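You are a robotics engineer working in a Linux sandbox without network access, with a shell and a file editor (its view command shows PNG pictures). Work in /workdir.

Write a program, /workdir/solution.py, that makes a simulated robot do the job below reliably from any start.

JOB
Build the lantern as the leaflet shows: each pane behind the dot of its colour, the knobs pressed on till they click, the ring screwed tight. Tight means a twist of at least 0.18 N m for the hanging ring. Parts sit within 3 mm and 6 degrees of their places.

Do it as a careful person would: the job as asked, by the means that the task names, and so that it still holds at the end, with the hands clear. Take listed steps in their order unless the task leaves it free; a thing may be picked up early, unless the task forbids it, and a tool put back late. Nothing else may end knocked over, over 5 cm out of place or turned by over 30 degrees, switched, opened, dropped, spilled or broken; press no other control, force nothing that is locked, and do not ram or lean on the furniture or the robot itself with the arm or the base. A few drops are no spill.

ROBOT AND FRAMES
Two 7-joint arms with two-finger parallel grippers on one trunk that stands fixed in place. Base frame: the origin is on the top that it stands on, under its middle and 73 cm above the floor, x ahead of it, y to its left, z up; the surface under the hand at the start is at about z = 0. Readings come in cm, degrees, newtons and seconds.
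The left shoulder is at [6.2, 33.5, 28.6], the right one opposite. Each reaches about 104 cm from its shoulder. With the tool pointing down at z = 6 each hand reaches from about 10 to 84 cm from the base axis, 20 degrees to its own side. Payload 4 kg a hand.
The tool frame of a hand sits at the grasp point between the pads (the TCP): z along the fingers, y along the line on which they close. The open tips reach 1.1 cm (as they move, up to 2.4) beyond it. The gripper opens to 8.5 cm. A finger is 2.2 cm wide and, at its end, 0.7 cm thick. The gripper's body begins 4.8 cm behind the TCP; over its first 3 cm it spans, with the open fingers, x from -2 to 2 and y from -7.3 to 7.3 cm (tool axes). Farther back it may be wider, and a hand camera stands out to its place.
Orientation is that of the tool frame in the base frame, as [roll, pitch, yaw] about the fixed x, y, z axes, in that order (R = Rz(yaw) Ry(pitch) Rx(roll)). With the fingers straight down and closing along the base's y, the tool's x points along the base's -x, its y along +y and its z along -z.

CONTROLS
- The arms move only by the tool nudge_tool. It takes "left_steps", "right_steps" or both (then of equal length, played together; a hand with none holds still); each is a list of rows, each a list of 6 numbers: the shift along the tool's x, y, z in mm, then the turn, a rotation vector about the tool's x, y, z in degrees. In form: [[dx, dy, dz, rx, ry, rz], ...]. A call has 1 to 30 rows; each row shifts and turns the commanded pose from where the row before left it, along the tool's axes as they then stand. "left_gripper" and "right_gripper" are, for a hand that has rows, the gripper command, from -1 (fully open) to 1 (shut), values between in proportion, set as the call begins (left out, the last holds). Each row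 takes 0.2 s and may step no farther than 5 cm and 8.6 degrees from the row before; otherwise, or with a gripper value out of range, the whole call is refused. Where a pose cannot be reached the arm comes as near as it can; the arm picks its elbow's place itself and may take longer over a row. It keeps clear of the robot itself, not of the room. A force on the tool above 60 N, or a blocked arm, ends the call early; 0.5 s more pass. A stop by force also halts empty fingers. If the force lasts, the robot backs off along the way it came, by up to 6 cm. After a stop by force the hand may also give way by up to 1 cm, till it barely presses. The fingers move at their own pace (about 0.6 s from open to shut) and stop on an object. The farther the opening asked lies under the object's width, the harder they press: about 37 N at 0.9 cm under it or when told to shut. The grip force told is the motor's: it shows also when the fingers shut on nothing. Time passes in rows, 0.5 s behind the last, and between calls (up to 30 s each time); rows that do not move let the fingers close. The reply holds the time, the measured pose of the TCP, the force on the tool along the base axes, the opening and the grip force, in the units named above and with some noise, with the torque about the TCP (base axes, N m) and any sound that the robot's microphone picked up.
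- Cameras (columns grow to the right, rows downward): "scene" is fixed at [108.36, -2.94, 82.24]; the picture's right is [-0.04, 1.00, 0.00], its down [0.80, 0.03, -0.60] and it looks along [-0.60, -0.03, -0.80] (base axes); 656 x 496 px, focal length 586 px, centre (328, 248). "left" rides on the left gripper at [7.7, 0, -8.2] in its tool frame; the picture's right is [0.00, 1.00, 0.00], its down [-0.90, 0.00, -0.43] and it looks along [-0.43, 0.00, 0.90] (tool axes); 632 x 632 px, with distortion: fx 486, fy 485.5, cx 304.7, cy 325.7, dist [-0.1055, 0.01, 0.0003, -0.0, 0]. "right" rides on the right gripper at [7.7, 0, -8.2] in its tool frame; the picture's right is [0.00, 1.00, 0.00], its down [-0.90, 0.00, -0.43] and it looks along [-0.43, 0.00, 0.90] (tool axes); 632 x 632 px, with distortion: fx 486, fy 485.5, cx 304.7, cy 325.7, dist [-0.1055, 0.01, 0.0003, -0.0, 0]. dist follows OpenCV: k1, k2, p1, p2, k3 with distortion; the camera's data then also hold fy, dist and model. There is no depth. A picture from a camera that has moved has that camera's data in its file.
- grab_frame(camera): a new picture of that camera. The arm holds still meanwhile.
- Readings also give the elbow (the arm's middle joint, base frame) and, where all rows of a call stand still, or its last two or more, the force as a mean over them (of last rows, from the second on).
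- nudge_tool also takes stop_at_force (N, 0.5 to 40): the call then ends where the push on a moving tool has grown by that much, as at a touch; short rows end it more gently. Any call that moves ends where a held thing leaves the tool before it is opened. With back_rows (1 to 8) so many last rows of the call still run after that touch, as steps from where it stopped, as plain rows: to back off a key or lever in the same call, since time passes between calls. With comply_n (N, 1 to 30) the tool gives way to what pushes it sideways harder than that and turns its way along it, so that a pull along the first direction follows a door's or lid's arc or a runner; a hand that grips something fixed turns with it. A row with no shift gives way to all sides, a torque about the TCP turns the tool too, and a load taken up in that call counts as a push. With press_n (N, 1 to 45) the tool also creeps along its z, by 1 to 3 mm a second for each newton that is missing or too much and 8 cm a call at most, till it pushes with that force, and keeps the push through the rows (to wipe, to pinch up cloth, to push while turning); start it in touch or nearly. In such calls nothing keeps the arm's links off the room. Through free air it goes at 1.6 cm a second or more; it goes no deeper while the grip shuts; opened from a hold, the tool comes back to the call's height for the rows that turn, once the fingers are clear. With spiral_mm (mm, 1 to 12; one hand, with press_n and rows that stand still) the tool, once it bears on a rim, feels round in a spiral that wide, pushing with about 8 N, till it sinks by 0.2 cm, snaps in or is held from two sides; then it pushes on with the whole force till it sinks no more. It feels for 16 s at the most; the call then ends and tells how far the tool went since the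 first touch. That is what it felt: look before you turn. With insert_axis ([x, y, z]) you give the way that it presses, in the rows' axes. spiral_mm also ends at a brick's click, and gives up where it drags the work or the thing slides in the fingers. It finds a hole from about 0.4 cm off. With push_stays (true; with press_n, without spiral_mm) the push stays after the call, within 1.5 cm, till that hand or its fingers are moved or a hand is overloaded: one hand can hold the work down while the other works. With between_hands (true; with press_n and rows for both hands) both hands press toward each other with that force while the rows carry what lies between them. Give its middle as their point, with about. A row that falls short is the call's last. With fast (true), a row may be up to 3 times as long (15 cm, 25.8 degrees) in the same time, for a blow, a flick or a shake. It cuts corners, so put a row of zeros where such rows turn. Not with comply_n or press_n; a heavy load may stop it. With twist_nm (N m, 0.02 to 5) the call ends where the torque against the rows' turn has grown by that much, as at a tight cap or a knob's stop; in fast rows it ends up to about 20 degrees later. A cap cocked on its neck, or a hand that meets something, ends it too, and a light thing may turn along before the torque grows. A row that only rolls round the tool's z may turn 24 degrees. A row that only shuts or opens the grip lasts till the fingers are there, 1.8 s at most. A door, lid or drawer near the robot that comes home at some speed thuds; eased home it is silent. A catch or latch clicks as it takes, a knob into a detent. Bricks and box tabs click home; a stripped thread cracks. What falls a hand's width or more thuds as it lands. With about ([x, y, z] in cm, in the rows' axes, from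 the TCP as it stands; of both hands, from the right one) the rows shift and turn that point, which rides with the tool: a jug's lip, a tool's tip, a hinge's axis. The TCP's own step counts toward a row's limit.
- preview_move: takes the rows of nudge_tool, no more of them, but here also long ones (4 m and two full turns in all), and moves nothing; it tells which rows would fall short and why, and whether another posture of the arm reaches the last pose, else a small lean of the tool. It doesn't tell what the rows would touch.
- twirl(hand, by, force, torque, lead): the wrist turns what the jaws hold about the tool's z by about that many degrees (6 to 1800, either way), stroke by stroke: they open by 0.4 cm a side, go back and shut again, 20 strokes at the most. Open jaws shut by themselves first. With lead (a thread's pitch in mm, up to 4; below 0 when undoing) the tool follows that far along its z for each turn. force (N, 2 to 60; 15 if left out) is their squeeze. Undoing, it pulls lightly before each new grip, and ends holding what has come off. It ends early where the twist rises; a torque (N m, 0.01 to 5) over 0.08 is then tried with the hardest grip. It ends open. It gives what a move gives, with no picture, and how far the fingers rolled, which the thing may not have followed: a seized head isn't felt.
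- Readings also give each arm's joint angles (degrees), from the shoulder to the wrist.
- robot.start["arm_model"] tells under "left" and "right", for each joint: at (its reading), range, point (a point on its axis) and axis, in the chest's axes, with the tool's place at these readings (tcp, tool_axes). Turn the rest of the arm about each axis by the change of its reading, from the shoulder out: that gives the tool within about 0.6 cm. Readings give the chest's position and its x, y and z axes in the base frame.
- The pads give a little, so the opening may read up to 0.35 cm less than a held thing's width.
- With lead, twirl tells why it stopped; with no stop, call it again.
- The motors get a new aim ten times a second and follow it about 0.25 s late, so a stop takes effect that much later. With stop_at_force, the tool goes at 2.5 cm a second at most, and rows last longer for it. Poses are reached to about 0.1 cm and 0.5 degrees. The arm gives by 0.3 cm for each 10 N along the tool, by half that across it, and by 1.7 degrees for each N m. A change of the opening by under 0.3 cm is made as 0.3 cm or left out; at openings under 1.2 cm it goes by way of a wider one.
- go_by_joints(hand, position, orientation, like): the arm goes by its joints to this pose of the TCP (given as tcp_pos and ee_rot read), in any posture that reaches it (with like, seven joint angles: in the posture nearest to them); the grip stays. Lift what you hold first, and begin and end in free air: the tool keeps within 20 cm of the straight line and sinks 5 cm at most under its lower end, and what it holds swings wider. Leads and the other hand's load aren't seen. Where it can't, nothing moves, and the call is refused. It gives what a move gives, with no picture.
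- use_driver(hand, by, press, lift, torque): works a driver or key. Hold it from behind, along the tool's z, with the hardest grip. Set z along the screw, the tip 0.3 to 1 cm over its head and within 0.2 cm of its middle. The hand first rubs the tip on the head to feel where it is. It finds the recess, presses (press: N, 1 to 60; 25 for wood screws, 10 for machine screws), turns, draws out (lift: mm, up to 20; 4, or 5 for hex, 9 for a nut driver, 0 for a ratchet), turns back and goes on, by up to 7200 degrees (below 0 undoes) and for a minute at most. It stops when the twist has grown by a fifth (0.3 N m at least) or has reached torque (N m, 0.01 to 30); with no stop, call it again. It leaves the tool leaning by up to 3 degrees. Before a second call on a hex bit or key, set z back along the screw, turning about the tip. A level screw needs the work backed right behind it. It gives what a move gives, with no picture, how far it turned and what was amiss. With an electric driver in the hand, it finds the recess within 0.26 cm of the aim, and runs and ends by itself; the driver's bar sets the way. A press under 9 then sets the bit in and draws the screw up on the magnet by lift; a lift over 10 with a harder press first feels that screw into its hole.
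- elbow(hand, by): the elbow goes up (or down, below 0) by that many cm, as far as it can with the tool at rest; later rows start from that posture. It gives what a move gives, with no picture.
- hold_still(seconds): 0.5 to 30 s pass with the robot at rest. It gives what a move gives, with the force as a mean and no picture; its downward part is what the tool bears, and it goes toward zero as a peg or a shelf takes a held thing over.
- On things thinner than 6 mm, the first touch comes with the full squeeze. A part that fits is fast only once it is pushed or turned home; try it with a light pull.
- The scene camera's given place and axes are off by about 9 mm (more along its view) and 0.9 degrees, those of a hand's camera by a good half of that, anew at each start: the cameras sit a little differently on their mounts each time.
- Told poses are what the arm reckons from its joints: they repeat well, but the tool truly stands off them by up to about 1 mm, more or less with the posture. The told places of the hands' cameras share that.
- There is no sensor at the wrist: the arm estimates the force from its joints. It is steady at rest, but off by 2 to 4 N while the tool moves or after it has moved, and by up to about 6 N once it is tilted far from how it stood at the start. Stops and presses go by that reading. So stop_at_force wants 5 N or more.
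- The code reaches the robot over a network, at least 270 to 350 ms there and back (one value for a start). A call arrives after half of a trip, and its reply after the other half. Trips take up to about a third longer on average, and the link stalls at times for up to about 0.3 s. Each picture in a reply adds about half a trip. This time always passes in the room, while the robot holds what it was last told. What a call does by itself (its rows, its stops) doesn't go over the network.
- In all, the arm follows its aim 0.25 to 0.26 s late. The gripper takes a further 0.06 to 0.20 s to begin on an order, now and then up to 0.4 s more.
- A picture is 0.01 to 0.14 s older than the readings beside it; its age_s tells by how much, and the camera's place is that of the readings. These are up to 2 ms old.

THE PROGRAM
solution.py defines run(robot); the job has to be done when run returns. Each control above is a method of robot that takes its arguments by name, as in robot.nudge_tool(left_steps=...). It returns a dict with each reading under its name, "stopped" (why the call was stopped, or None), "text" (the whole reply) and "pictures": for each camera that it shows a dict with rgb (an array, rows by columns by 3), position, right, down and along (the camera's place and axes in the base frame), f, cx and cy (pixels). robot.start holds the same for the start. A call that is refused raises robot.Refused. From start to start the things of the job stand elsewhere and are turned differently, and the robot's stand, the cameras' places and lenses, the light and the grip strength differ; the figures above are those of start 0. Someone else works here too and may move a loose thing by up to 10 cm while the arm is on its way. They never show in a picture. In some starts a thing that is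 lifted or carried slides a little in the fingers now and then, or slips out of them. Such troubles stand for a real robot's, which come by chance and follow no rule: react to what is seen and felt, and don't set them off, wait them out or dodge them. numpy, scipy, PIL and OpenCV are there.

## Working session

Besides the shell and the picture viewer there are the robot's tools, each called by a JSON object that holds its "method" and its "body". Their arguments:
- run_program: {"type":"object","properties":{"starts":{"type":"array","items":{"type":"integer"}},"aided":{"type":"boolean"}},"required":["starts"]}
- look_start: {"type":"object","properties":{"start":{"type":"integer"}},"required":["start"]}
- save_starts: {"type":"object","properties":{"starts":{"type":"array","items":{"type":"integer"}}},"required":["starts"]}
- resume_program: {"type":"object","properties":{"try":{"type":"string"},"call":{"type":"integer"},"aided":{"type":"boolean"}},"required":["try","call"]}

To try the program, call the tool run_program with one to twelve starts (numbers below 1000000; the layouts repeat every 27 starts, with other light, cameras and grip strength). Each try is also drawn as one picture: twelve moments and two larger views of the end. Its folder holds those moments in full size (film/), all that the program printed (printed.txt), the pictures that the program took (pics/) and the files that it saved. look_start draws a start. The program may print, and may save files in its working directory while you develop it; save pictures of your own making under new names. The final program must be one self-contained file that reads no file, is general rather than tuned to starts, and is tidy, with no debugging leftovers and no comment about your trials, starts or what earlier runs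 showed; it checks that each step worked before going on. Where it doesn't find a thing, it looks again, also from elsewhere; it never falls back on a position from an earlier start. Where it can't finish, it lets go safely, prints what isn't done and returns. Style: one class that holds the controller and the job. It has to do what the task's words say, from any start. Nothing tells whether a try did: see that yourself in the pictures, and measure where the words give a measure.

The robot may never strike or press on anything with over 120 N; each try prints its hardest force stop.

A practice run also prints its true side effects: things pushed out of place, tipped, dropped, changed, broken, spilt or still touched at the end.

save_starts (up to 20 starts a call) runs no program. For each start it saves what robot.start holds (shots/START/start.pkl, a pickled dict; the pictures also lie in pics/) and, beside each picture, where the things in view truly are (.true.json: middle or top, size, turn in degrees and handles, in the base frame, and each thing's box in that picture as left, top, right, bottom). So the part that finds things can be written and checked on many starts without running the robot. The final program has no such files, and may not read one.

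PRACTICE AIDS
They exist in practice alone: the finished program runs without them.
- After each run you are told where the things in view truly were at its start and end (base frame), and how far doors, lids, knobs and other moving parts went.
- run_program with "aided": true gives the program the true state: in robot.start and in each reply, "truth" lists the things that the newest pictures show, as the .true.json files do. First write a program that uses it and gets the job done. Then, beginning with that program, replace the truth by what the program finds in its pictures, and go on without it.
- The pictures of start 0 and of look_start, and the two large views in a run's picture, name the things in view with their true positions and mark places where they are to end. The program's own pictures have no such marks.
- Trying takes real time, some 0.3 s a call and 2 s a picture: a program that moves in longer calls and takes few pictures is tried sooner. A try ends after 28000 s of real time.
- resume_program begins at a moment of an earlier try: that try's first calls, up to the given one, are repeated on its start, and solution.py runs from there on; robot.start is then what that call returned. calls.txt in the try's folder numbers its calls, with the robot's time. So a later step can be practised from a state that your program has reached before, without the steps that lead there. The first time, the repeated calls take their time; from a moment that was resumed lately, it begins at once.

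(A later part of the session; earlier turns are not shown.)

```bash
cd /workdir && wc -l src/*.py dev/*.py && cat src/a_geometry.py
```

```text
  322 src/a_geometry.py
  325 src/b_vision.py
  101 src/c_arm.py
  658 src/d_job.py
   61 dev/base.py
   88 dev/debug.py
   12 dev/e1.py
   37 dev/e2.py
   37 dev/e3.py
   28 dev/e4.py
   22 dev/kin.py
   12 dev/mk.py
    2 dev/x1.py
 1705 total
"""Builds the stained-glass lantern of the leaflet with a two-armed robot.

Every part is described by a few convex pieces. Their outlines are fitted to the pictures of the
hand cameras to find the part on the table, in the fingers and on its seat; the same pieces keep the
hands clear of the room. Lengths are in cm, angles in degrees, poses are 4 x 4 matrices.
"""
import functools
import itertools
import math
from types import SimpleNamespace

import cv2
import numpy as np
from scipy import ndimage
from scipy.spatial import ConvexHull
from scipy.spatial.transform import Rotation

X, Y, Z = np.eye(3)
HANDS = ('left', 'right')
OTHER = {'left': 'right', 'right': 'left'}


# ---------------------------------------------------------------- poses

def shift(offset):
    pose = np.eye(4)
    pose[:3, 3] = offset
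    return pose


def turn(axis, degrees=1.0):
    """Rotation by the vector axis * degrees."""
    pose = np.eye(4)
    pose[:3, :3] = cv2.Rodrigues(np.asarray(axis, float) * math.radians(degrees))[0]
    return pose


def pose_of(origin, y, z):
    """The pose at origin with this z axis and a y axis as near to y as can be."""
    z = unit(z)
    y = unit(y - z * (z @ y))
    pose = shift(origin)
    pose[:3, :3] = np.column_stack([np.cross(y, z), y, z])
    return pose


def moved(pose, offset, rotation=(0, 0, 0)):
    """The pose, shifted and turned about its own origin, both along the base axes."""
    result = turn(rotation) @ pose
    result[:3, 3] = pose[:3, 3] + offset
    return result


def inverse(pose):
    return np.linalg.inv(pose)


def carry(pose, points):
    return np.asarray(points, float) @ pose[:3, :3].T + pose[:3, 3]


def difference(start, goal):
    """Shift and rotation vector from one pose to another, along the base axes."""
    rotation = np.degrees(cv2.Rodrigues(goal[:3, :3] @ start[:3, :3].T)[0][:, 0])
    return goal[:3, 3] - start[:3, 3], rotation


def distance(a, b):
    return float(np.linalg.norm(a[:3, 3] - b[:3, 3]))


def unit(vector):
    return np.asarray(vector, float) / np.linalg.norm(vector)


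def heading(degrees):
    return np.array([math.cos(math.radians(degrees)), math.sin(math.radians(degrees)), 0.0])


def bearing(vector):
    return math.degrees(math.atan2(vector[1], vector[0]))


def angle(a, b):
    return math.degrees(math.acos(np.clip(unit(a) @ unit(b), -1, 1)))


def tilt(pose):
    return angle(pose[:3, 2], Z)


def levelled(pose, height):
    """The pose, set upright at this height."""
    return shift([*pose[:2, 3], height]) @ turn(Z, bearing(pose[:3, 0]))


def between(start, goal, share):
    offset, rotation = difference(start, goal)
    return moved(start, offset * share, rotation * share)


# ---------------------------------------------------------------- shapes

def circle(radius, height, sides=24):
    return np.array([radius * heading(360 * i / sides) + height * Z for i in range(sides)])


def lathe(*profile, sides=24):
    """A convex solid of revolution from (radius, height) pairs."""
    return np.vstack([circle(radius, height, sides) for radius, height in profile])


def box(xs, ys, zs):
    return np.array(list(itertools.product(xs, ys, zs)), float)


def around(points, count, first=0.0):
    """Copies of a piece, spread evenly round the z axis."""
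    return [carry(turn(Z, first + 360 * i / count), points) for i in range(count)]


def hoop(section, count):
    """Convex segments of a ring about z whose cross-section is given as (radius, height) pairs."""
    half = 180 / count
    stretch = 1 + math.radians(half) ** 2 / 3
    return around([r * stretch * heading(a) + h * Z for r, h in section for a in (-half, half)], count)


def solid(pieces):
    """The faces of convex pieces: rows of outward normal and offset, and each piece's first row."""
    faces = [np.unique(ConvexHull(piece).equations.round(4), axis=0) for piece in pieces]
    return np.vstack(faces), np.cumsum([0] + [len(f) for f in faces[:-1]])


def depth_outside(body, points):
    """About how far each point lies outside a solid; below zero within it."""
    faces, firsts = body
    return np.maximum.reduceat(points @ faces[:, :3].T + faces[:, 3], firsts, axis=1).min(axis=1)


def behind(body, eye, points):
    """Which points a solid hides from the eye."""
    faces, firsts = body
    start = faces[:, :3] @ eye + faces[:, 3]
    rate = (points - eye) @ faces[:, :3].T + 1e-9
    crossing = -start / rate
    enters = np.maximum.reduceat(np.where(rate < 0, crossing, 0), firsts, axis=1)
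    leaves = np.minimum.reduceat(np.where(rate > 0, crossing, 0.99), firsts, axis=1)
    return (enters < np.minimum(leaves, 0.99)).any(axis=1)


def skin(pieces, spacing=0.9):
    """Points that cover the surface of convex pieces."""
    points = []
    for piece in pieces:
        for a, b, c in piece[ConvexHull(piece).simplices]:
            n = math.ceil(max(np.linalg.norm([b - a, c - a, c - b], axis=1)) / spacing)
            i, j = np.nonzero(np.add.outer(np.arange(n + 1), np.arange(n + 1)) <= n)
            points.append(a + np.outer(i, b - a) / n + np.outer(j, c - a) / n)
    points = np.vstack(points)
    return points[np.unique(np.round(points / (0.6 * spacing)), axis=0, return_index=True)[1]]


def shape(bulk, spacing=0.9):
    """Something that hides and obstructs, made of convex pieces."""
    return SimpleNamespace(bulk=bulk, corners=np.vstack(bulk), body=solid(bulk), skin=skin(bulk, spacing))


def model(name, looks, bulk, core, rests, opaque=False, holder=None, **details):
    """A kind of thing.

    looks: (material, convex piece) pairs whose outline is looked for; bulk: its coarse shape, which
    hides some of that outline if opaque; core: (material, point) pairs that a search tests; rests:
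    the poses it may lie in; holder: the shape of what it may stand in.
    """
    ends = np.cumsum([0] + [len(piece) for _, piece in looks])
    return SimpleNamespace(
        name=name, points=np.vstack([piece for _, piece in looks]), core=core, rests=rests, opaque=opaque,
        holder=holder,
        pieces=[(material, a, b) for (material, _), a, b in zip(looks, ends, ends[1:])],
        **vars(shape(bulk)), **details)


def made_of(material, pieces):
    return [(material, np.asarray(piece, float)) for piece in pieces]


def spun(pose, span, step):
    return [turn(Z, yaw) @ pose for yaw in np.arange(0, span, step)]


def on_side(height, slope=0.0):
    """Poses of a thing that lies on its side with its origin at this height."""
    return spun(shift(height * Z) @ turn(X, 90 + slope), 360, 20)


def along_axis(*heights):
    return [height * Z for height in heights]


def grip(height, closing, width, cover, early=0.0):
    """A way to hold a part: where on its axis, along which of its axes (None: any way across), how
    wide it is there, how far the finger tips pass that point, and how high over its seat the part
    has to be left to slide down by itself."""
    return SimpleNamespace(height=height, closing=closing, width=width, cover=cover, early=early)


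UPRIGHT = [np.eye(4)]
BOARD = 0.8
FLOOR, POST_TOP, COLLAR, PIN_TOP = 1.8, 12.6, 13.8, 15.2
PIN_CIRCLE, DOT_CIRCLE, GROOVE = 8.1, 7.7, 6.13
COLOURS = ('red', 'gold', 'green', 'blue')
PEG = lathe((0.38, FLOOR), (0.38, 3.3), (0.28, 3.4), sides=12)
PINS = (around(lathe((0.6, 13.4), (0.6, COLLAR), sides=12) + PIN_CIRCLE * X, 4, 45)
        + around(lathe((0.22, COLLAR), (0.22, 15.05), (0.14, PIN_TOP), sides=8) + PIN_CIRCLE * X, 4, 45))
DOTS = list(zip(COLOURS * 2, around(circle(0.63, FLOOR + 0.05, 16) + DOT_CIRCLE * X, 8, 22.5)))
FRAME = model(
    'frame', DOTS + made_of('gold', PINS + [PEG]),
    [lathe((9.4, 0), (9.4, FLOOR), sides=8)]
    + around(box((5.95, 7.05), (-0.8, 0.8), (FLOOR, POST_TOP)), 8)
    + around(lathe((0.35, FLOOR), (0.35, 13.4), (0.2, PIN_TOP), sides=4) + PIN_CIRCLE * X, 4, 45),
    [(colour, dot.mean(axis=0)) for colour, dot in DOTS] + made_of('gold', around([PIN_CIRCLE, 0, COLLAR], 4, 45)),
    spun(np.eye(4), 180, 3), opaque=True, symmetry=180)

CANDLESTICK = model(
    'candlestick',
    made_of('gold', [lathe((1.9, 0), (1.9, 0.4)), lathe((0.88, 0.4), (0.88, 1.8), (0.55, 2.6)),
                     lathe((0.55, 2.6), (0.85, 3.45), (0.55, 4.3)), lathe((0.55, 4.3), (1.0, 4.8)),
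                     lathe((1.9, 4.8), (1.9, 5.2)), lathe((1.33, 5.2), (1.33, 7.5))]),
    [lathe((1.9, 0), (1.9, 0.4), sides=8), lathe((0.85, 0.4), (0.85, 4.8), sides=6),
     lathe((1.9, 4.8), (1.9, 5.2), sides=8), lathe((1.33, 5.2), (1.33, 7.5), sides=8)],
    made_of('gold', [*along_axis(1, 2, 3.5, 5, 6, 7), *circle(1.3, 0.3, 6), *circle(1.3, 5, 6), *circle(0.8, 7, 6)]),
    UPRIGHT + on_side(1.9), symmetry=0,
    grips=[grip(6.85, None, 2.66, 1.2), grip(2.9, None, 1.75, 0.9)])

PAN = model(
    'drip pan', made_of('steel', hoop([(2.8, 1.1), (2.45, 1.1), (1.42, 0.25)], 20)),
    [lathe((2.8, 0), (2.8, 1.1), sides=10)], made_of('steel', circle(2.1, 0.7, 12)),
    UPRIGHT, symmetry=0, grips=[grip(0.65, None, 5.6, 0.45)])

CANDLE = model(
    'candle', made_of('wax', [lathe((1.0, 0), (1.0, 4.65))]),
    [lathe((1.0, 0), (1.0, 5.0), sides=8)],
    made_of('wax', [*circle(0.5, 1.4, 3), *circle(0.5, 2.5, 3), *circle(0.5, 3.5, 3), *circle(0.5, 4.5, 3)]),
    UPRIGHT + on_side(1.0), holder=shape([lathe((1.6, 0), (1.6, 1.3), sides=8)]), symmetry=0,
    grips=[grip(3.9, None, 2.0, 0.8), grip(2.5, None, 2.0, 0.8)])

HOLDER = shape([box((-2.9, 2.9), (-1.0, 1.0), (0, 2.0))])
SHEET = box((-2.2, 2.2), (-0.15, 0.15), (0, 12))
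PANES = {colour: model(
    f'{colour} pane'.replace('gold', 'yellow'), made_of(colour, [SHEET]), [SHEET],
    made_of(colour, box((-1.7, 0, 1.7), (0,), (3, 6, 9, 10.5, 11.6))),
    spun(np.eye(4), 180, 10) + on_side(0.15), holder=HOLDER, symmetry=180,
    grips=[grip(11.0, Y, 0.3, 0.8), grip(10.8, X, 4.4, 0.11, 4.5), grip(10.8, X, 4.4, 0.11, 6.5)])
    for colour in COLOURS}

STAR = [shift([4.39, 0, 1.7]) @ turn(Y, 42) @ turn(Z, 45 * i) for i in range(4)]
STARS = [piece for pose in STAR
         for piece in around(carry(pose, [0.85 * X, 0.41 * Y, -0.85 * X, -0.41 * Y]), 8, 22.5)]
STUD = lathe((0.29, 6.2), (0.29, 8.25), (0.2, 8.4), sides=12)
SHELL = [lathe((7.35, 0), (7.35, 0.3), sides=8), lathe((6.1, 0.3), (2.3, 3.4), sides=8),
         lathe((2.6, 3.4), (2.6, 3.8), sides=8)]
ROOF = model(
    'roof', made_of('gold', STARS + [STUD]) + made_of('steel', SHELL + [lathe((1.55, 3.8), (1.55, 6.2))] + around(
        lathe((0.9, 0), (0.9, 0.3), sides=16) + PIN_CIRCLE * X, 4, 45)),
    SHELL + [lathe((1.55, 3.8), (1.55, 6.2), sides=8), lathe((0.3, 6.2), (0.3, 8.4), sides=4)]
    + around(lathe((0.9, 0), (0.9, 0.3), sides=6) + PIN_CIRCLE * X, 4, 45),
    made_of('gold', around([4.39, 0, 1.7], 8, 22.5) + along_axis(7.3))
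    + made_of('steel', around([6.3, 0, 0.3], 8, 22.5) + around([8.6, 0, 0.3], 4, 45) + around([7.6, 0, 0.3], 4, 45)),
    spun(np.eye(4), 90, 5), opaque=True, symmetry=90, grips=[grip(5.2, None, 3.1, 1.0)])

KNOB = model(
    'knob', made_of('gold', [lathe((0.75, 0), (0.75, 1.2), (0.6, 1.6), (0.33, 1.95), (0.05, 2.15))]),
    [lathe((0.75, 0), (0.75, 1.3), (0.2, 2.1), sides=6)],
    made_of('gold', [*circle(0.5, 0.3, 4), *circle(0.5, 1.1, 4), *along_axis(1.8)]),
    UPRIGHT + on_side(0.75), symmetry=0,
    grips=[grip(0.95, None, 1.5, 0.55), grip(1.15, None, 1.5, 0.55), grip(1.07, Z, 2.15, 0.55)])

TOOTH = [[r, y, 1.0] for r in (1.75, 2.05) for y in (-0.42, 0.42)] + [[1.75, 0, 1.7], [2.05, 0, 1.7]]
CROWN = model(
    'crown', made_of('gold', hoop([(1.65, 0), (2.12, 0), (2.12, 1), (1.65, 1)], 16) + around(TOOTH, 12)),
    hoop([(1.65, 0), (2.0, 0), (2.0, 1.5), (1.65, 1.5)], 8), made_of('gold', circle(1.9, 0.8, 12)),
    spun(np.eye(4), 30, 10), symmetry=0, grips=[grip(0.65, None, 4.24, 0.45)])

HOOD = model(
    'smoke hood', made_of('copper', [lathe((2.6, 0), (2.6, 0.6), (0.35, 1.2))]),
    [lathe((2.6, 0), (2.6, 0.6), (0.4, 1.2), sides=10)], made_of('copper', [*circle(2.1, 0.6, 8), *circle(1, 0.8, 4)]),
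    UPRIGHT, symmetry=0, grips=[grip(0.4, None, 5.2, 0.28)])

LOOP = shift(3.05 * Z) @ turn(X, 90)
RING = model(
    'ring', made_of('gold', [lathe((0.9, 0), (0.9, 1.2), (0.5, 1.75))] + [
        carry(LOOP, piece) for piece in hoop([(1.2 + x, y) for x, y, _ in circle(0.24, 0, 8)], 12)]),
    [lathe((0.9, 0), (0.9, 1.2), (0.5, 1.75), sides=6), carry(LOOP, lathe((1.44, -0.22), (1.44, 0.22), sides=8))],
    made_of('gold', [*circle(0.5, 0.3, 4), *circle(0.5, 1.1, 4), *carry(LOOP, circle(1.2, 0, 10))]),
    spun(np.eye(4), 180, 20) + on_side(1.0, 10), symmetry=180,
    grips=[grip(3.3, Y, 0.48, 1.0), grip(3.05, X, 2.88, 0.5)])


def nearest_alike(kind, pose, reference):
    """Of the poses in which a thing looks the same, the one that is turned least from a reference."""
    spin = bearing(reference[:3, 0] @ pose[:3, :3])
    return pose @ turn(Z, kind.symmetry * round(spin / kind.symmetry) if kind.symmetry else spin)


def seat(step, kind, pose, host=None, depth=0.0, caught=0.0):
    """A place for a part: the leaflet's step, what goes there, its pose in the frame, onto what it
    slides, from how high, and from which height on it can no longer fall off."""
    return SimpleNamespace(step=step, kind=kind, pose=pose, host=host, depth=depth, caught=caught)


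SEATS = [
    seat(2, CANDLESTICK, shift(FLOOR * Z), FRAME, 1.6, 0.8),
    seat(3, PAN, shift((FLOOR + 5.25) * Z), CANDLESTICK, 2.25, 1.4),
    seat(4, CANDLE, shift((FLOOR + 6.0) * Z), CANDLESTICK, 1.5, 0.9),
    *[seat(5, PANES[colour], turn(Z, 22.5 + 45 * i) @ shift([GROOVE, 0, FLOOR]) @ turn(Z, 90), FRAME,
           POST_TOP - FLOOR, 7.0) for i, colour in enumerate(COLOURS * 2)],
    seat(6, ROOF, shift(COLLAR * Z), FRAME, PIN_TOP - COLLAR, 0.7),
    *[seat(7, KNOB, shift(PIN_CIRCLE * heading(45 + 90 * i) + (COLLAR + 0.3) * Z), FRAME, 1.1, 0.75) for i in range(4)],
    seat(8, CROWN, shift((COLLAR + 3.8) * Z), ROOF, 2.4, 1.4),
    seat(9, HOOD, shift((COLLAR + 6.2) * Z), ROOF, 2.2, 1.3),
    seat(10, RING, shift((COLLAR + 7.4) * Z), ROOF, 1.0, 1.3)]
```

```bash
cd /workdir && cat src/b_vision.py
```

```text
# ---------------------------------------------------------------- the hand

OPEN = 8.5
CAMERA_MOUNT = pose_of([7.7, 0, -8.2], np.array([-0.9, 0, -0.43]), [-0.43, 0, 0.9])


def finger_reach(width):
    """How far the finger tips pass the TCP at this opening."""
    return math.sqrt(5.75 ** 2 - (width / 2 - 0.55) ** 2) - 3.32


@functools.lru_cache(maxsize=None)
def hand_shape(millimetres):
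    inner, tip = millimetres / 20, finger_reach(millimetres / 10)
    finger = [box((-1.1, 1.1), (inner, inner + 0.75), (tip - 3.8, tip)),
              np.vstack([box((-0.8, 0.8), (inner + 0.5, inner + 1.2), (tip - 1.2,)),
                         box((-1.3, 1.3), (inner + 0.1, inner + 1.6), (tip - 4.0,))]),
              np.vstack([box((-1.95, 1.95), (inner, inner + 1.6), (tip - 4.4,)), box((-1.95, 1.95), (0.8, 3.8), (-9.0,))]),
              np.vstack([box((-1.35, 1.35), (inner, inner + 1.6), (tip - 4.0,)),
                         box((-1.35, 1.35), (inner + 3.3,), (tip - 4.8, tip - 6.0)),
                         box((-1.35, 1.35), (0.8, 6.8), (-9.0,))])]
    front = finger + [piece * [1, -1, 1] for piece in finger] + [box((-3.2, 3.2), (-3.0, 3.0), (-9.0, -6.2))]
    back = [lathe((4.9, -9.0), (4.9, -36.0), sides=8), box((3.0, 10.4), (-2.8, 2.8), (-13.5, -7.2))]
    return SimpleNamespace(**vars(shape(front + back, 3.0)), front=shape(front, 3.0), tips=np.vstack(front[0:8:4]))


def gripper(width):
    """The hand in its tool frame at an opening: fingers, links and body in front, then wrist and camera."""
    return hand_shape(round(10 * float(np.clip(width, 0, OPEN))))


# ---------------------------------------------------------------- pictures

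TABLE_TINT = np.array([0.875, 1.0, 0.9], np.float32)
CELL = 0.4
GRID = np.stack(np.meshgrid(np.arange(0, 100, CELL), np.arange(-76, 64, CELL), [0.0], indexing='ij'), axis=-1)[:, :, 0]
MATERIALS = {
    'gold': lambda warm, yellow, light: ramp(yellow - warm / 3, 0.17, 0.32) * band(warm, 0.04, 0.42, 0.1),
    'red': lambda warm, yellow, light: ramp(warm - yellow, 0.04, 0.22) * ramp(warm, 0.12, 0.25),
    'green': lambda warm, yellow, light: ramp(yellow - 0.8 * warm, 0.23, 0.42) * ramp(warm, 0.18, 0.06),
    'blue': lambda warm, yellow, light: ramp(yellow, 0.0, -0.17),
    'copper': lambda warm, yellow, light: ramp(warm, 0.26, 0.36) * band(yellow, 0.1, 0.28, 0.07),
    'wax': lambda warm, yellow, light: (
        band(warm, 0.0, 0.11, 0.06) * band(yellow, 0.1, 0.21, 0.04) * ramp(light, 0.4, 0.6)),
    'steel': lambda warm, yellow, light: (
        band(warm, -0.04, 0.04, 0.06) * ramp(yellow, 0.12, 0.06) * ramp(light, 0.3, 0.6)),
    'table': lambda warm, yellow, light: (
        band(warm, -0.17, -0.09, 0.04) * band(yellow, 0.06, 0.15, 0.04) * ramp(light, 0.4, 0.6)),
    'wood': lambda warm, yellow, light: (
        band(warm, 0.17, 0.3, 0.04) * band(yellow, 0.1, 0.22, 0.05) * ramp(light, 0.8, 0.65)),
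    'paper': lambda warm, yellow, light: (
        band(warm, -0.03, 0.06, 0.04) * band(yellow, -0.03, 0.06, 0.04) * ramp(light, 0.55, 0.8)),
}


def ramp(values, zero, one):
    return np.clip((values - zero) / (one - zero), 0, 1)


def band(values, low, high, soft):
    return ramp(values, low - soft, low) * ramp(values, high + soft, high)


def table_colour(rgb):
    """The mean colour of the mint table top in a picture, or None if little of it shows."""
    pixels = cv2.blur(rgb, (5, 5))[::4, ::4].reshape(-1, 3).astype(np.float32) + 1
    red, blue = pixels[:, 0] / pixels[:, 1], pixels[:, 2] / pixels[:, 1]
    mint = (red > 0.76) & (red < 0.945) & (blue > 0.76) & (blue < 1.0) & (pixels[:, 1] > 95)
    return np.median(pixels[mint], axis=0) if mint.mean() > 0.08 else None


def likeness(view, material):
    """For each pixel, from 0 to 1, how much it looks like a material."""
    if material not in view.maps:
        r, g, b = cv2.split(cv2.GaussianBlur(view.rgb.astype(np.float32), (3, 3), 0.6) * view.gain)
        top = np.maximum(np.maximum(r, g), b) + 0.04
        view.maps[material] = MATERIALS[material]((r - g) / top, (g - b) / top, g).astype(np.float32)
    return view.maps[material]


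def project(view, points, camera=None):
    """Base-frame points in pixels of an ideal lens, counted from the picture's centre."""
    camera = view.camera if camera is None else camera
    local = (points - camera[:3, 3]) @ camera[:3, :3]
    return view.focus * local[..., :2] / np.maximum(local[..., 2:], 0.5)


def to_pixels(view, ideal):
    k1, k2, p1, p2, _ = view.distortion
    x, y = np.moveaxis(ideal / view.focus, -1, 0)
    r2 = np.minimum(x * x + y * y, 2.0)
    scale = 1 + k1 * r2 + k2 * r2 * r2
    bent = [x * scale + 2 * p1 * x * y + p2 * (r2 + 2 * x * x), y * scale + p1 * (r2 + 2 * y * y) + 2 * p2 * x * y]
    return (np.stack(bent, axis=-1) * view.focus + view.centre).astype(np.float32)


def sample(image, pixels):
    """The image's values at a 2-D array of pixel places; zero outside it."""
    return cv2.remap(image, pixels, None, cv2.INTER_LINEAR)


def uncovered(view, screens):
    """Where a picture shows none of these (shape, pose) pairs."""
    free = np.ones(view.rgb.shape[:2], np.uint8)
    for thing, pose in screens + view.screens:
        for piece in thing.bulk:
            pixels = to_pixels(view, project(view, carry(pose, piece))).clip(-3000, 3000)
            cv2.fillConvexPoly(free, cv2.convexHull(pixels.round().astype(np.int32)), 0)
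    return cv2.erode(free, np.ones((7, 7))).astype(np.float32)


def outline(view, kind, pose, spacing=3.0):
    """Points of a thing's outline in a picture: in its own frame, with normals and materials."""
    ideal = project(view, carry(pose, kind.points)).clip(-2000, 2000)
    corner = np.clip(ideal.min(axis=0), -450, 450) - 4
    size = (np.clip(ideal.max(axis=0), -450, 450) + 5 - corner).astype(int)
    ideal = (ideal - corner).astype(np.float32)
    materials = list(dict.fromkeys(material for material, _, _ in kind.pieces))
    masks = np.zeros((len(materials), size[1] * 2, size[0] * 2), np.uint8)
    edges = []
    for material, first, last in kind.pieces:
        hull = cv2.convexHull(ideal[first:last], returnPoints=False)[:, 0] + first
        cv2.fillConvexPoly(masks[materials.index(material)], (ideal[hull] * 32).astype(np.int32), 1, shift=4)
        edges += zip(hull, [*hull[1:], hull[0]], itertools.repeat(materials.index(material)))
    a, b, numbers = np.array(edges).T
    step = ideal[b] - ideal[a]
    length = np.minimum(np.linalg.norm(step, axis=1), 1000)
    ends = np.cumsum(length)
    places = np.arange(spacing / 2, ends[-1], spacing)
    edge = np.searchsorted(ends, places)
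    share = 1 - (ends[edge] - places)[:, None] / length[edge, None]
    normals = step[edge, ::-1] * [1, -1] / np.linalg.norm(step[edge], axis=1)[:, None]
    column, row = np.round(2 * (ideal[a[edge]] + share * step[edge] + 1.2 * normals)).astype(int).T
    keep = (column >= 0) & (row >= 0) & (column < masks.shape[2]) & (row < masks.shape[1])
    keep[keep] = masks[numbers[edge][keep], row[keep], column[keep]] == 0
    points = kind.points[a[edge]] * (1 - share) + kind.points[b[edge]] * share
    return points[keep], normals[keep], np.array(materials)[numbers[edge][keep]]


def match_edges(view, kind, pose, reach, screens):
    """Looks across a thing's expected outline, up to reach cm, for the edge of its material."""
    points, normals, materials = outline(view, kind, pose)
    world = carry(pose, points)
    ideal = project(view, world)
    pixels = to_pixels(view, ideal)
    keep = np.all((pixels > 6) & (pixels < np.array(view.rgb.shape[1::-1]) - 7), axis=1)
    for thing, place in screens + view.screens + [(kind, pose)] * kind.opaque:
        local = inverse(place)
        keep[keep] = ~behind(thing.body, carry(local, view.camera[:3, 3]), carry(local, world[keep]))
    points, normals, materials, ideal = points[keep], normals[keep], materials[keep], ideal[keep]
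    zoom = view.focus[0] / distance(view.camera, pose)
    reach = int(np.clip(round(reach * zoom), 3, 24))
    offsets = np.arange(-reach - 3, reach + 4.0)
    profiles = np.zeros((len(points), len(offsets)), np.float32)
    lines = to_pixels(view, ideal[:, None] + normals[:, None] * offsets[:, None])
    for material in set(materials):
        profiles[materials == material] = sample(likeness(view, material), lines[materials == material])
    fall = ndimage.correlate1d(profiles, np.array([0.4, 0.6, 0, -0.6, -0.4]), axis=1)[:, 2:-2]
    best = np.argmax(fall[:, 1:-1] * (1 - 0.4 * np.abs(offsets[3:-3]) / (reach + 1)), axis=1)
    before, peak, after = (fall[np.arange(len(best)), best + i] for i in range(3))
    offset = best - reach + np.clip((after - before) / (2 * np.maximum(2 * peak - before - after, 1e-3)), -0.5, 0.5)
    weight = ramp(peak, 0.15, 0.45)
    return SimpleNamespace(view=view, points=points, normals=normals, reach=reach, weight=weight,
                           found=ideal + normals * offset[:, None],
                           borne=weight * ramp(np.abs(offset) / max(1, 0.04 * zoom), 2.5, 1.2))


def misfit(match, pose, camera=None):
    """How many pixels the outline at a pose lies off the matched edges."""
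    return np.sum((project(match.view, carry(pose, match.points), camera) - match.found) * match.normals, axis=1)


def robust_fit(errors, weights, values, slack, scale):
    """Gauss-Newton steps that shrink errors(values), heed outliers little and keep values near zero."""
    for _ in range(3):
        error = errors(values)
        slopes = np.column_stack([(errors(values + 0.01 * e) - error) / 0.01 for e in np.eye(len(values))])
        weighted = slopes.T * (0.3 * weights / (1 + (error / scale) ** 2) ** 2)
        stiffness = np.diag(1 / np.square(slack))
        values = values - np.linalg.solve(weighted @ slopes + stiffness, weighted @ error + stiffness @ values)
    return values


def agreement(views, kind, pose, screens, reach=0.12):
    """The share of a thing's visible outline that the pictures bear out."""
    borne = np.concatenate([match_edges(view, kind, pose, reach, screens).borne for view in views])
    return float(borne.sum() / (len(borne) + 8))


def fit(views, kind, pose, slack, screens, hinge=None, reach=0.7):
    """Fits a thing's pose to pictures. slack: how far it may well shift along and turn about the axes
    of hinge. A seventh unknown takes up by how many pixels the pictures swell its outline."""
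    hinge = shift(pose[:3, 3]) if hinge is None else hinge
    local = inverse(hinge) @ pose

    def posed(values):
        return hinge @ shift(values[:3]) @ turn(values[3:6]) @ local

    values = np.zeros(7)
    for span in np.geomspace(reach, 0.1, 5):
        matches = [match_edges(view, kind, posed(values), span, screens) for view in views]
        values = robust_fit(
            lambda v: np.concatenate([misfit(match, posed(v)) for match in matches]) + v[6],
            np.concatenate([match.weight for match in matches]), values, (*slack, 0.7),
            np.concatenate([np.full(len(match.weight), 0.5 * match.reach) for match in matches]))
    return posed(values), agreement(views, kind, posed(values), screens)


def window(centre, radius):
    """The part of the grid round a point."""
    return GRID[np.abs(GRID[:, 0, 0] - centre[0]) < radius][:, np.abs(GRID[0, :, 1] - centre[1]) < radius]


def cells(points):
    """The grid cells under points."""
    index = np.round((np.asarray(points)[..., :2] - GRID[0, 0, :2]) / CELL).astype(int)
    return tuple(np.moveaxis(np.clip(index, 0, np.array(GRID.shape[:2]) - 1), -1, 0))


def disc(radius):
    size = 2 * round(radius / CELL) + 1
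    return cv2.getStructuringElement(cv2.MORPH_ELLIPSE, (size, size))


def layers(views, grid, screens):
    """Returns layer(material, level): a map that tells for each cell of a grid, at the height
    level * CELL, how much the pictures agree on that material there."""
    masks = [uncovered(view, screens) for view in views]

    @functools.lru_cache(maxsize=None)
    def layer(material, level):
        pixels = [to_pixels(view, project(view, grid + level * CELL * Z)) for view in views]
        seen = [sample(mask, places) for mask, places in zip(masks, pixels)]
        votes = sum(sample(likeness(view, material), p) * s for view, p, s in zip(views, pixels, seen))
        return votes / np.maximum(sum(seen), min(2, len(views)))
    return layer


def guesses(layer, grid, kind, region, supports):
    """Poses within a region of a grid where a thing's core points lie in its materials, best first."""
    found = []
    for rest, support in itertools.product(kind.rests, supports):
        score = np.zeros(region.shape, np.float32)
        for material, point in kind.core:
            i, j, level = np.round((carry(rest, point) + support * Z) / CELL).astype(int)
            score += np.roll(layer(material, level), (-i, -j), axis=(0, 1))
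        score = (cv2.GaussianBlur(score, (3, 3), 0.6) - 0.7 * cv2.blur(score, (15, 15))) * region / len(kind.core)
        for _ in range(3 if len(kind.rests) > 3 else 8):
            i, j = np.unravel_index(np.argmax(score), score.shape)
            found.append((score[i, j], shift(grid[i, j] + support * Z) @ rest))
            score[max(i - 5, 0):i + 6, max(j - 5, 0):j + 6] = 0
    return [pose for score, pose in sorted(found, key=lambda f: -f[0]) if score > 0.1]


def with_holder(kind, pose, screens):
    """The screens, and the holder that may hide the foot of a standing thing."""
    return screens + [(kind.holder, pose)] * bool(kind.holder and stands(pose))


def fit_at_rest(views, kind, pose, screens, reach=0.7):
    """Fits a loose thing, taking it to stand level on the table or a board unless it clearly does not."""
    screens = with_holder(kind, pose, screens)
    slack = (1, 1, 0.5, 10, 10, 20) if len(views) > 1 else (1, 1, 0.02, 0.2, 0.2, 20)
    pose, quality = fit(views, kind, pose, slack, screens, reach=reach)
    support = BOARD if pose[2, 3] > BOARD / 2 else 0.0
    if tilt(pose) < 12 and abs(pose[2, 3] - support) < 0.6:
        level, borne = fit(views, kind, levelled(pose, support), (1, 1, 0.03, 0.01, 0.01, 20), screens, reach=0.3)
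        if borne > quality - 0.06:
            return level, borne
    return pose, quality


def detect(views, kind, grid, region, screens, supports=(0.0, BOARD)):
    """The pose within a region of a grid at which a thing best explains the pictures, and how well."""
    poses = guesses(layers(views, grid, screens), grid, kind, region, supports)[:40]
    poses.sort(key=lambda pose: -agreement(views, kind, pose, with_holder(kind, pose, screens), 0.3))
    fits = [fit_at_rest(views, kind, pose, screens) for pose in poses[:5]]
    return max(fits, key=lambda found: found[1], default=(None, 0.0))


def blobs(mask, least_area):
    """The connected patches of a grid mask that cover at least this many square cm."""
    labels, count = ndimage.label(mask)
    return [labels == i for i in range(1, count + 1) if np.sum(labels == i) * CELL ** 2 >= least_area]


def hull_of(mask):
    filled = np.zeros(mask.shape, np.uint8)
    if mask.any():
        cv2.fillConvexPoly(filled, cv2.convexHull(cv2.findNonZero(mask.astype(np.uint8))), 1)
    return filled > 0


def opened(mask, radius):
    return cv2.morphologyEx(mask.astype(np.uint8), cv2.MORPH_OPEN, disc(radius)) > 0


def leaflet_heights(points):
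    """How high the leaflet stands over the points of its footprint: it rises from the long side that
    faces away from the robot."""
    outward = max((heading(yaw) for yaw in range(-90, 90, 2)),
                  key=lambda way: np.sum(points @ way > np.max(points @ way) - 2.5))
    return np.minimum(3 + 1.5 * (np.max(points @ outward) - points @ outward), 26)


def chart(views, screens):
    """Maps the table: its extent, where it is bare, and how high boards and bulky things stand on it."""
    layer = layers(views, GRID, screens)
    nothing = np.zeros(GRID.shape[:2], bool)
    bare = layer('table', 0) > 0.3
    top = hull_of(functools.reduce(np.logical_or, blobs(opened(bare, 0.8), 120), nothing))
    wood = cv2.blur(layer('wood', 2), (5, 5)) > 0.4
    boards = functools.reduce(np.logical_or, map(hull_of, blobs(opened(wood & top, 1.2), 150)), nothing)
    taken = nothing.copy()
    for thing, pose in screens:
        under = nothing.copy()
        under[cells(carry(pose, thing.corners))] = True
        taken |= hull_of(under)
    heights = BOARD * cv2.erode(boards.astype(np.uint8), disc(1.0))
    for patch in blobs(opened(top & ~bare & ~boards & ~taken, 3.0), 280):
        patch = hull_of(patch)
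        heights[patch] = leaflet_heights(GRID[patch]) if layer('paper', 0)[patch].mean() > 0.2 else 12.0
    return SimpleNamespace(top=top, bare=bare & top, heights=heights)
```

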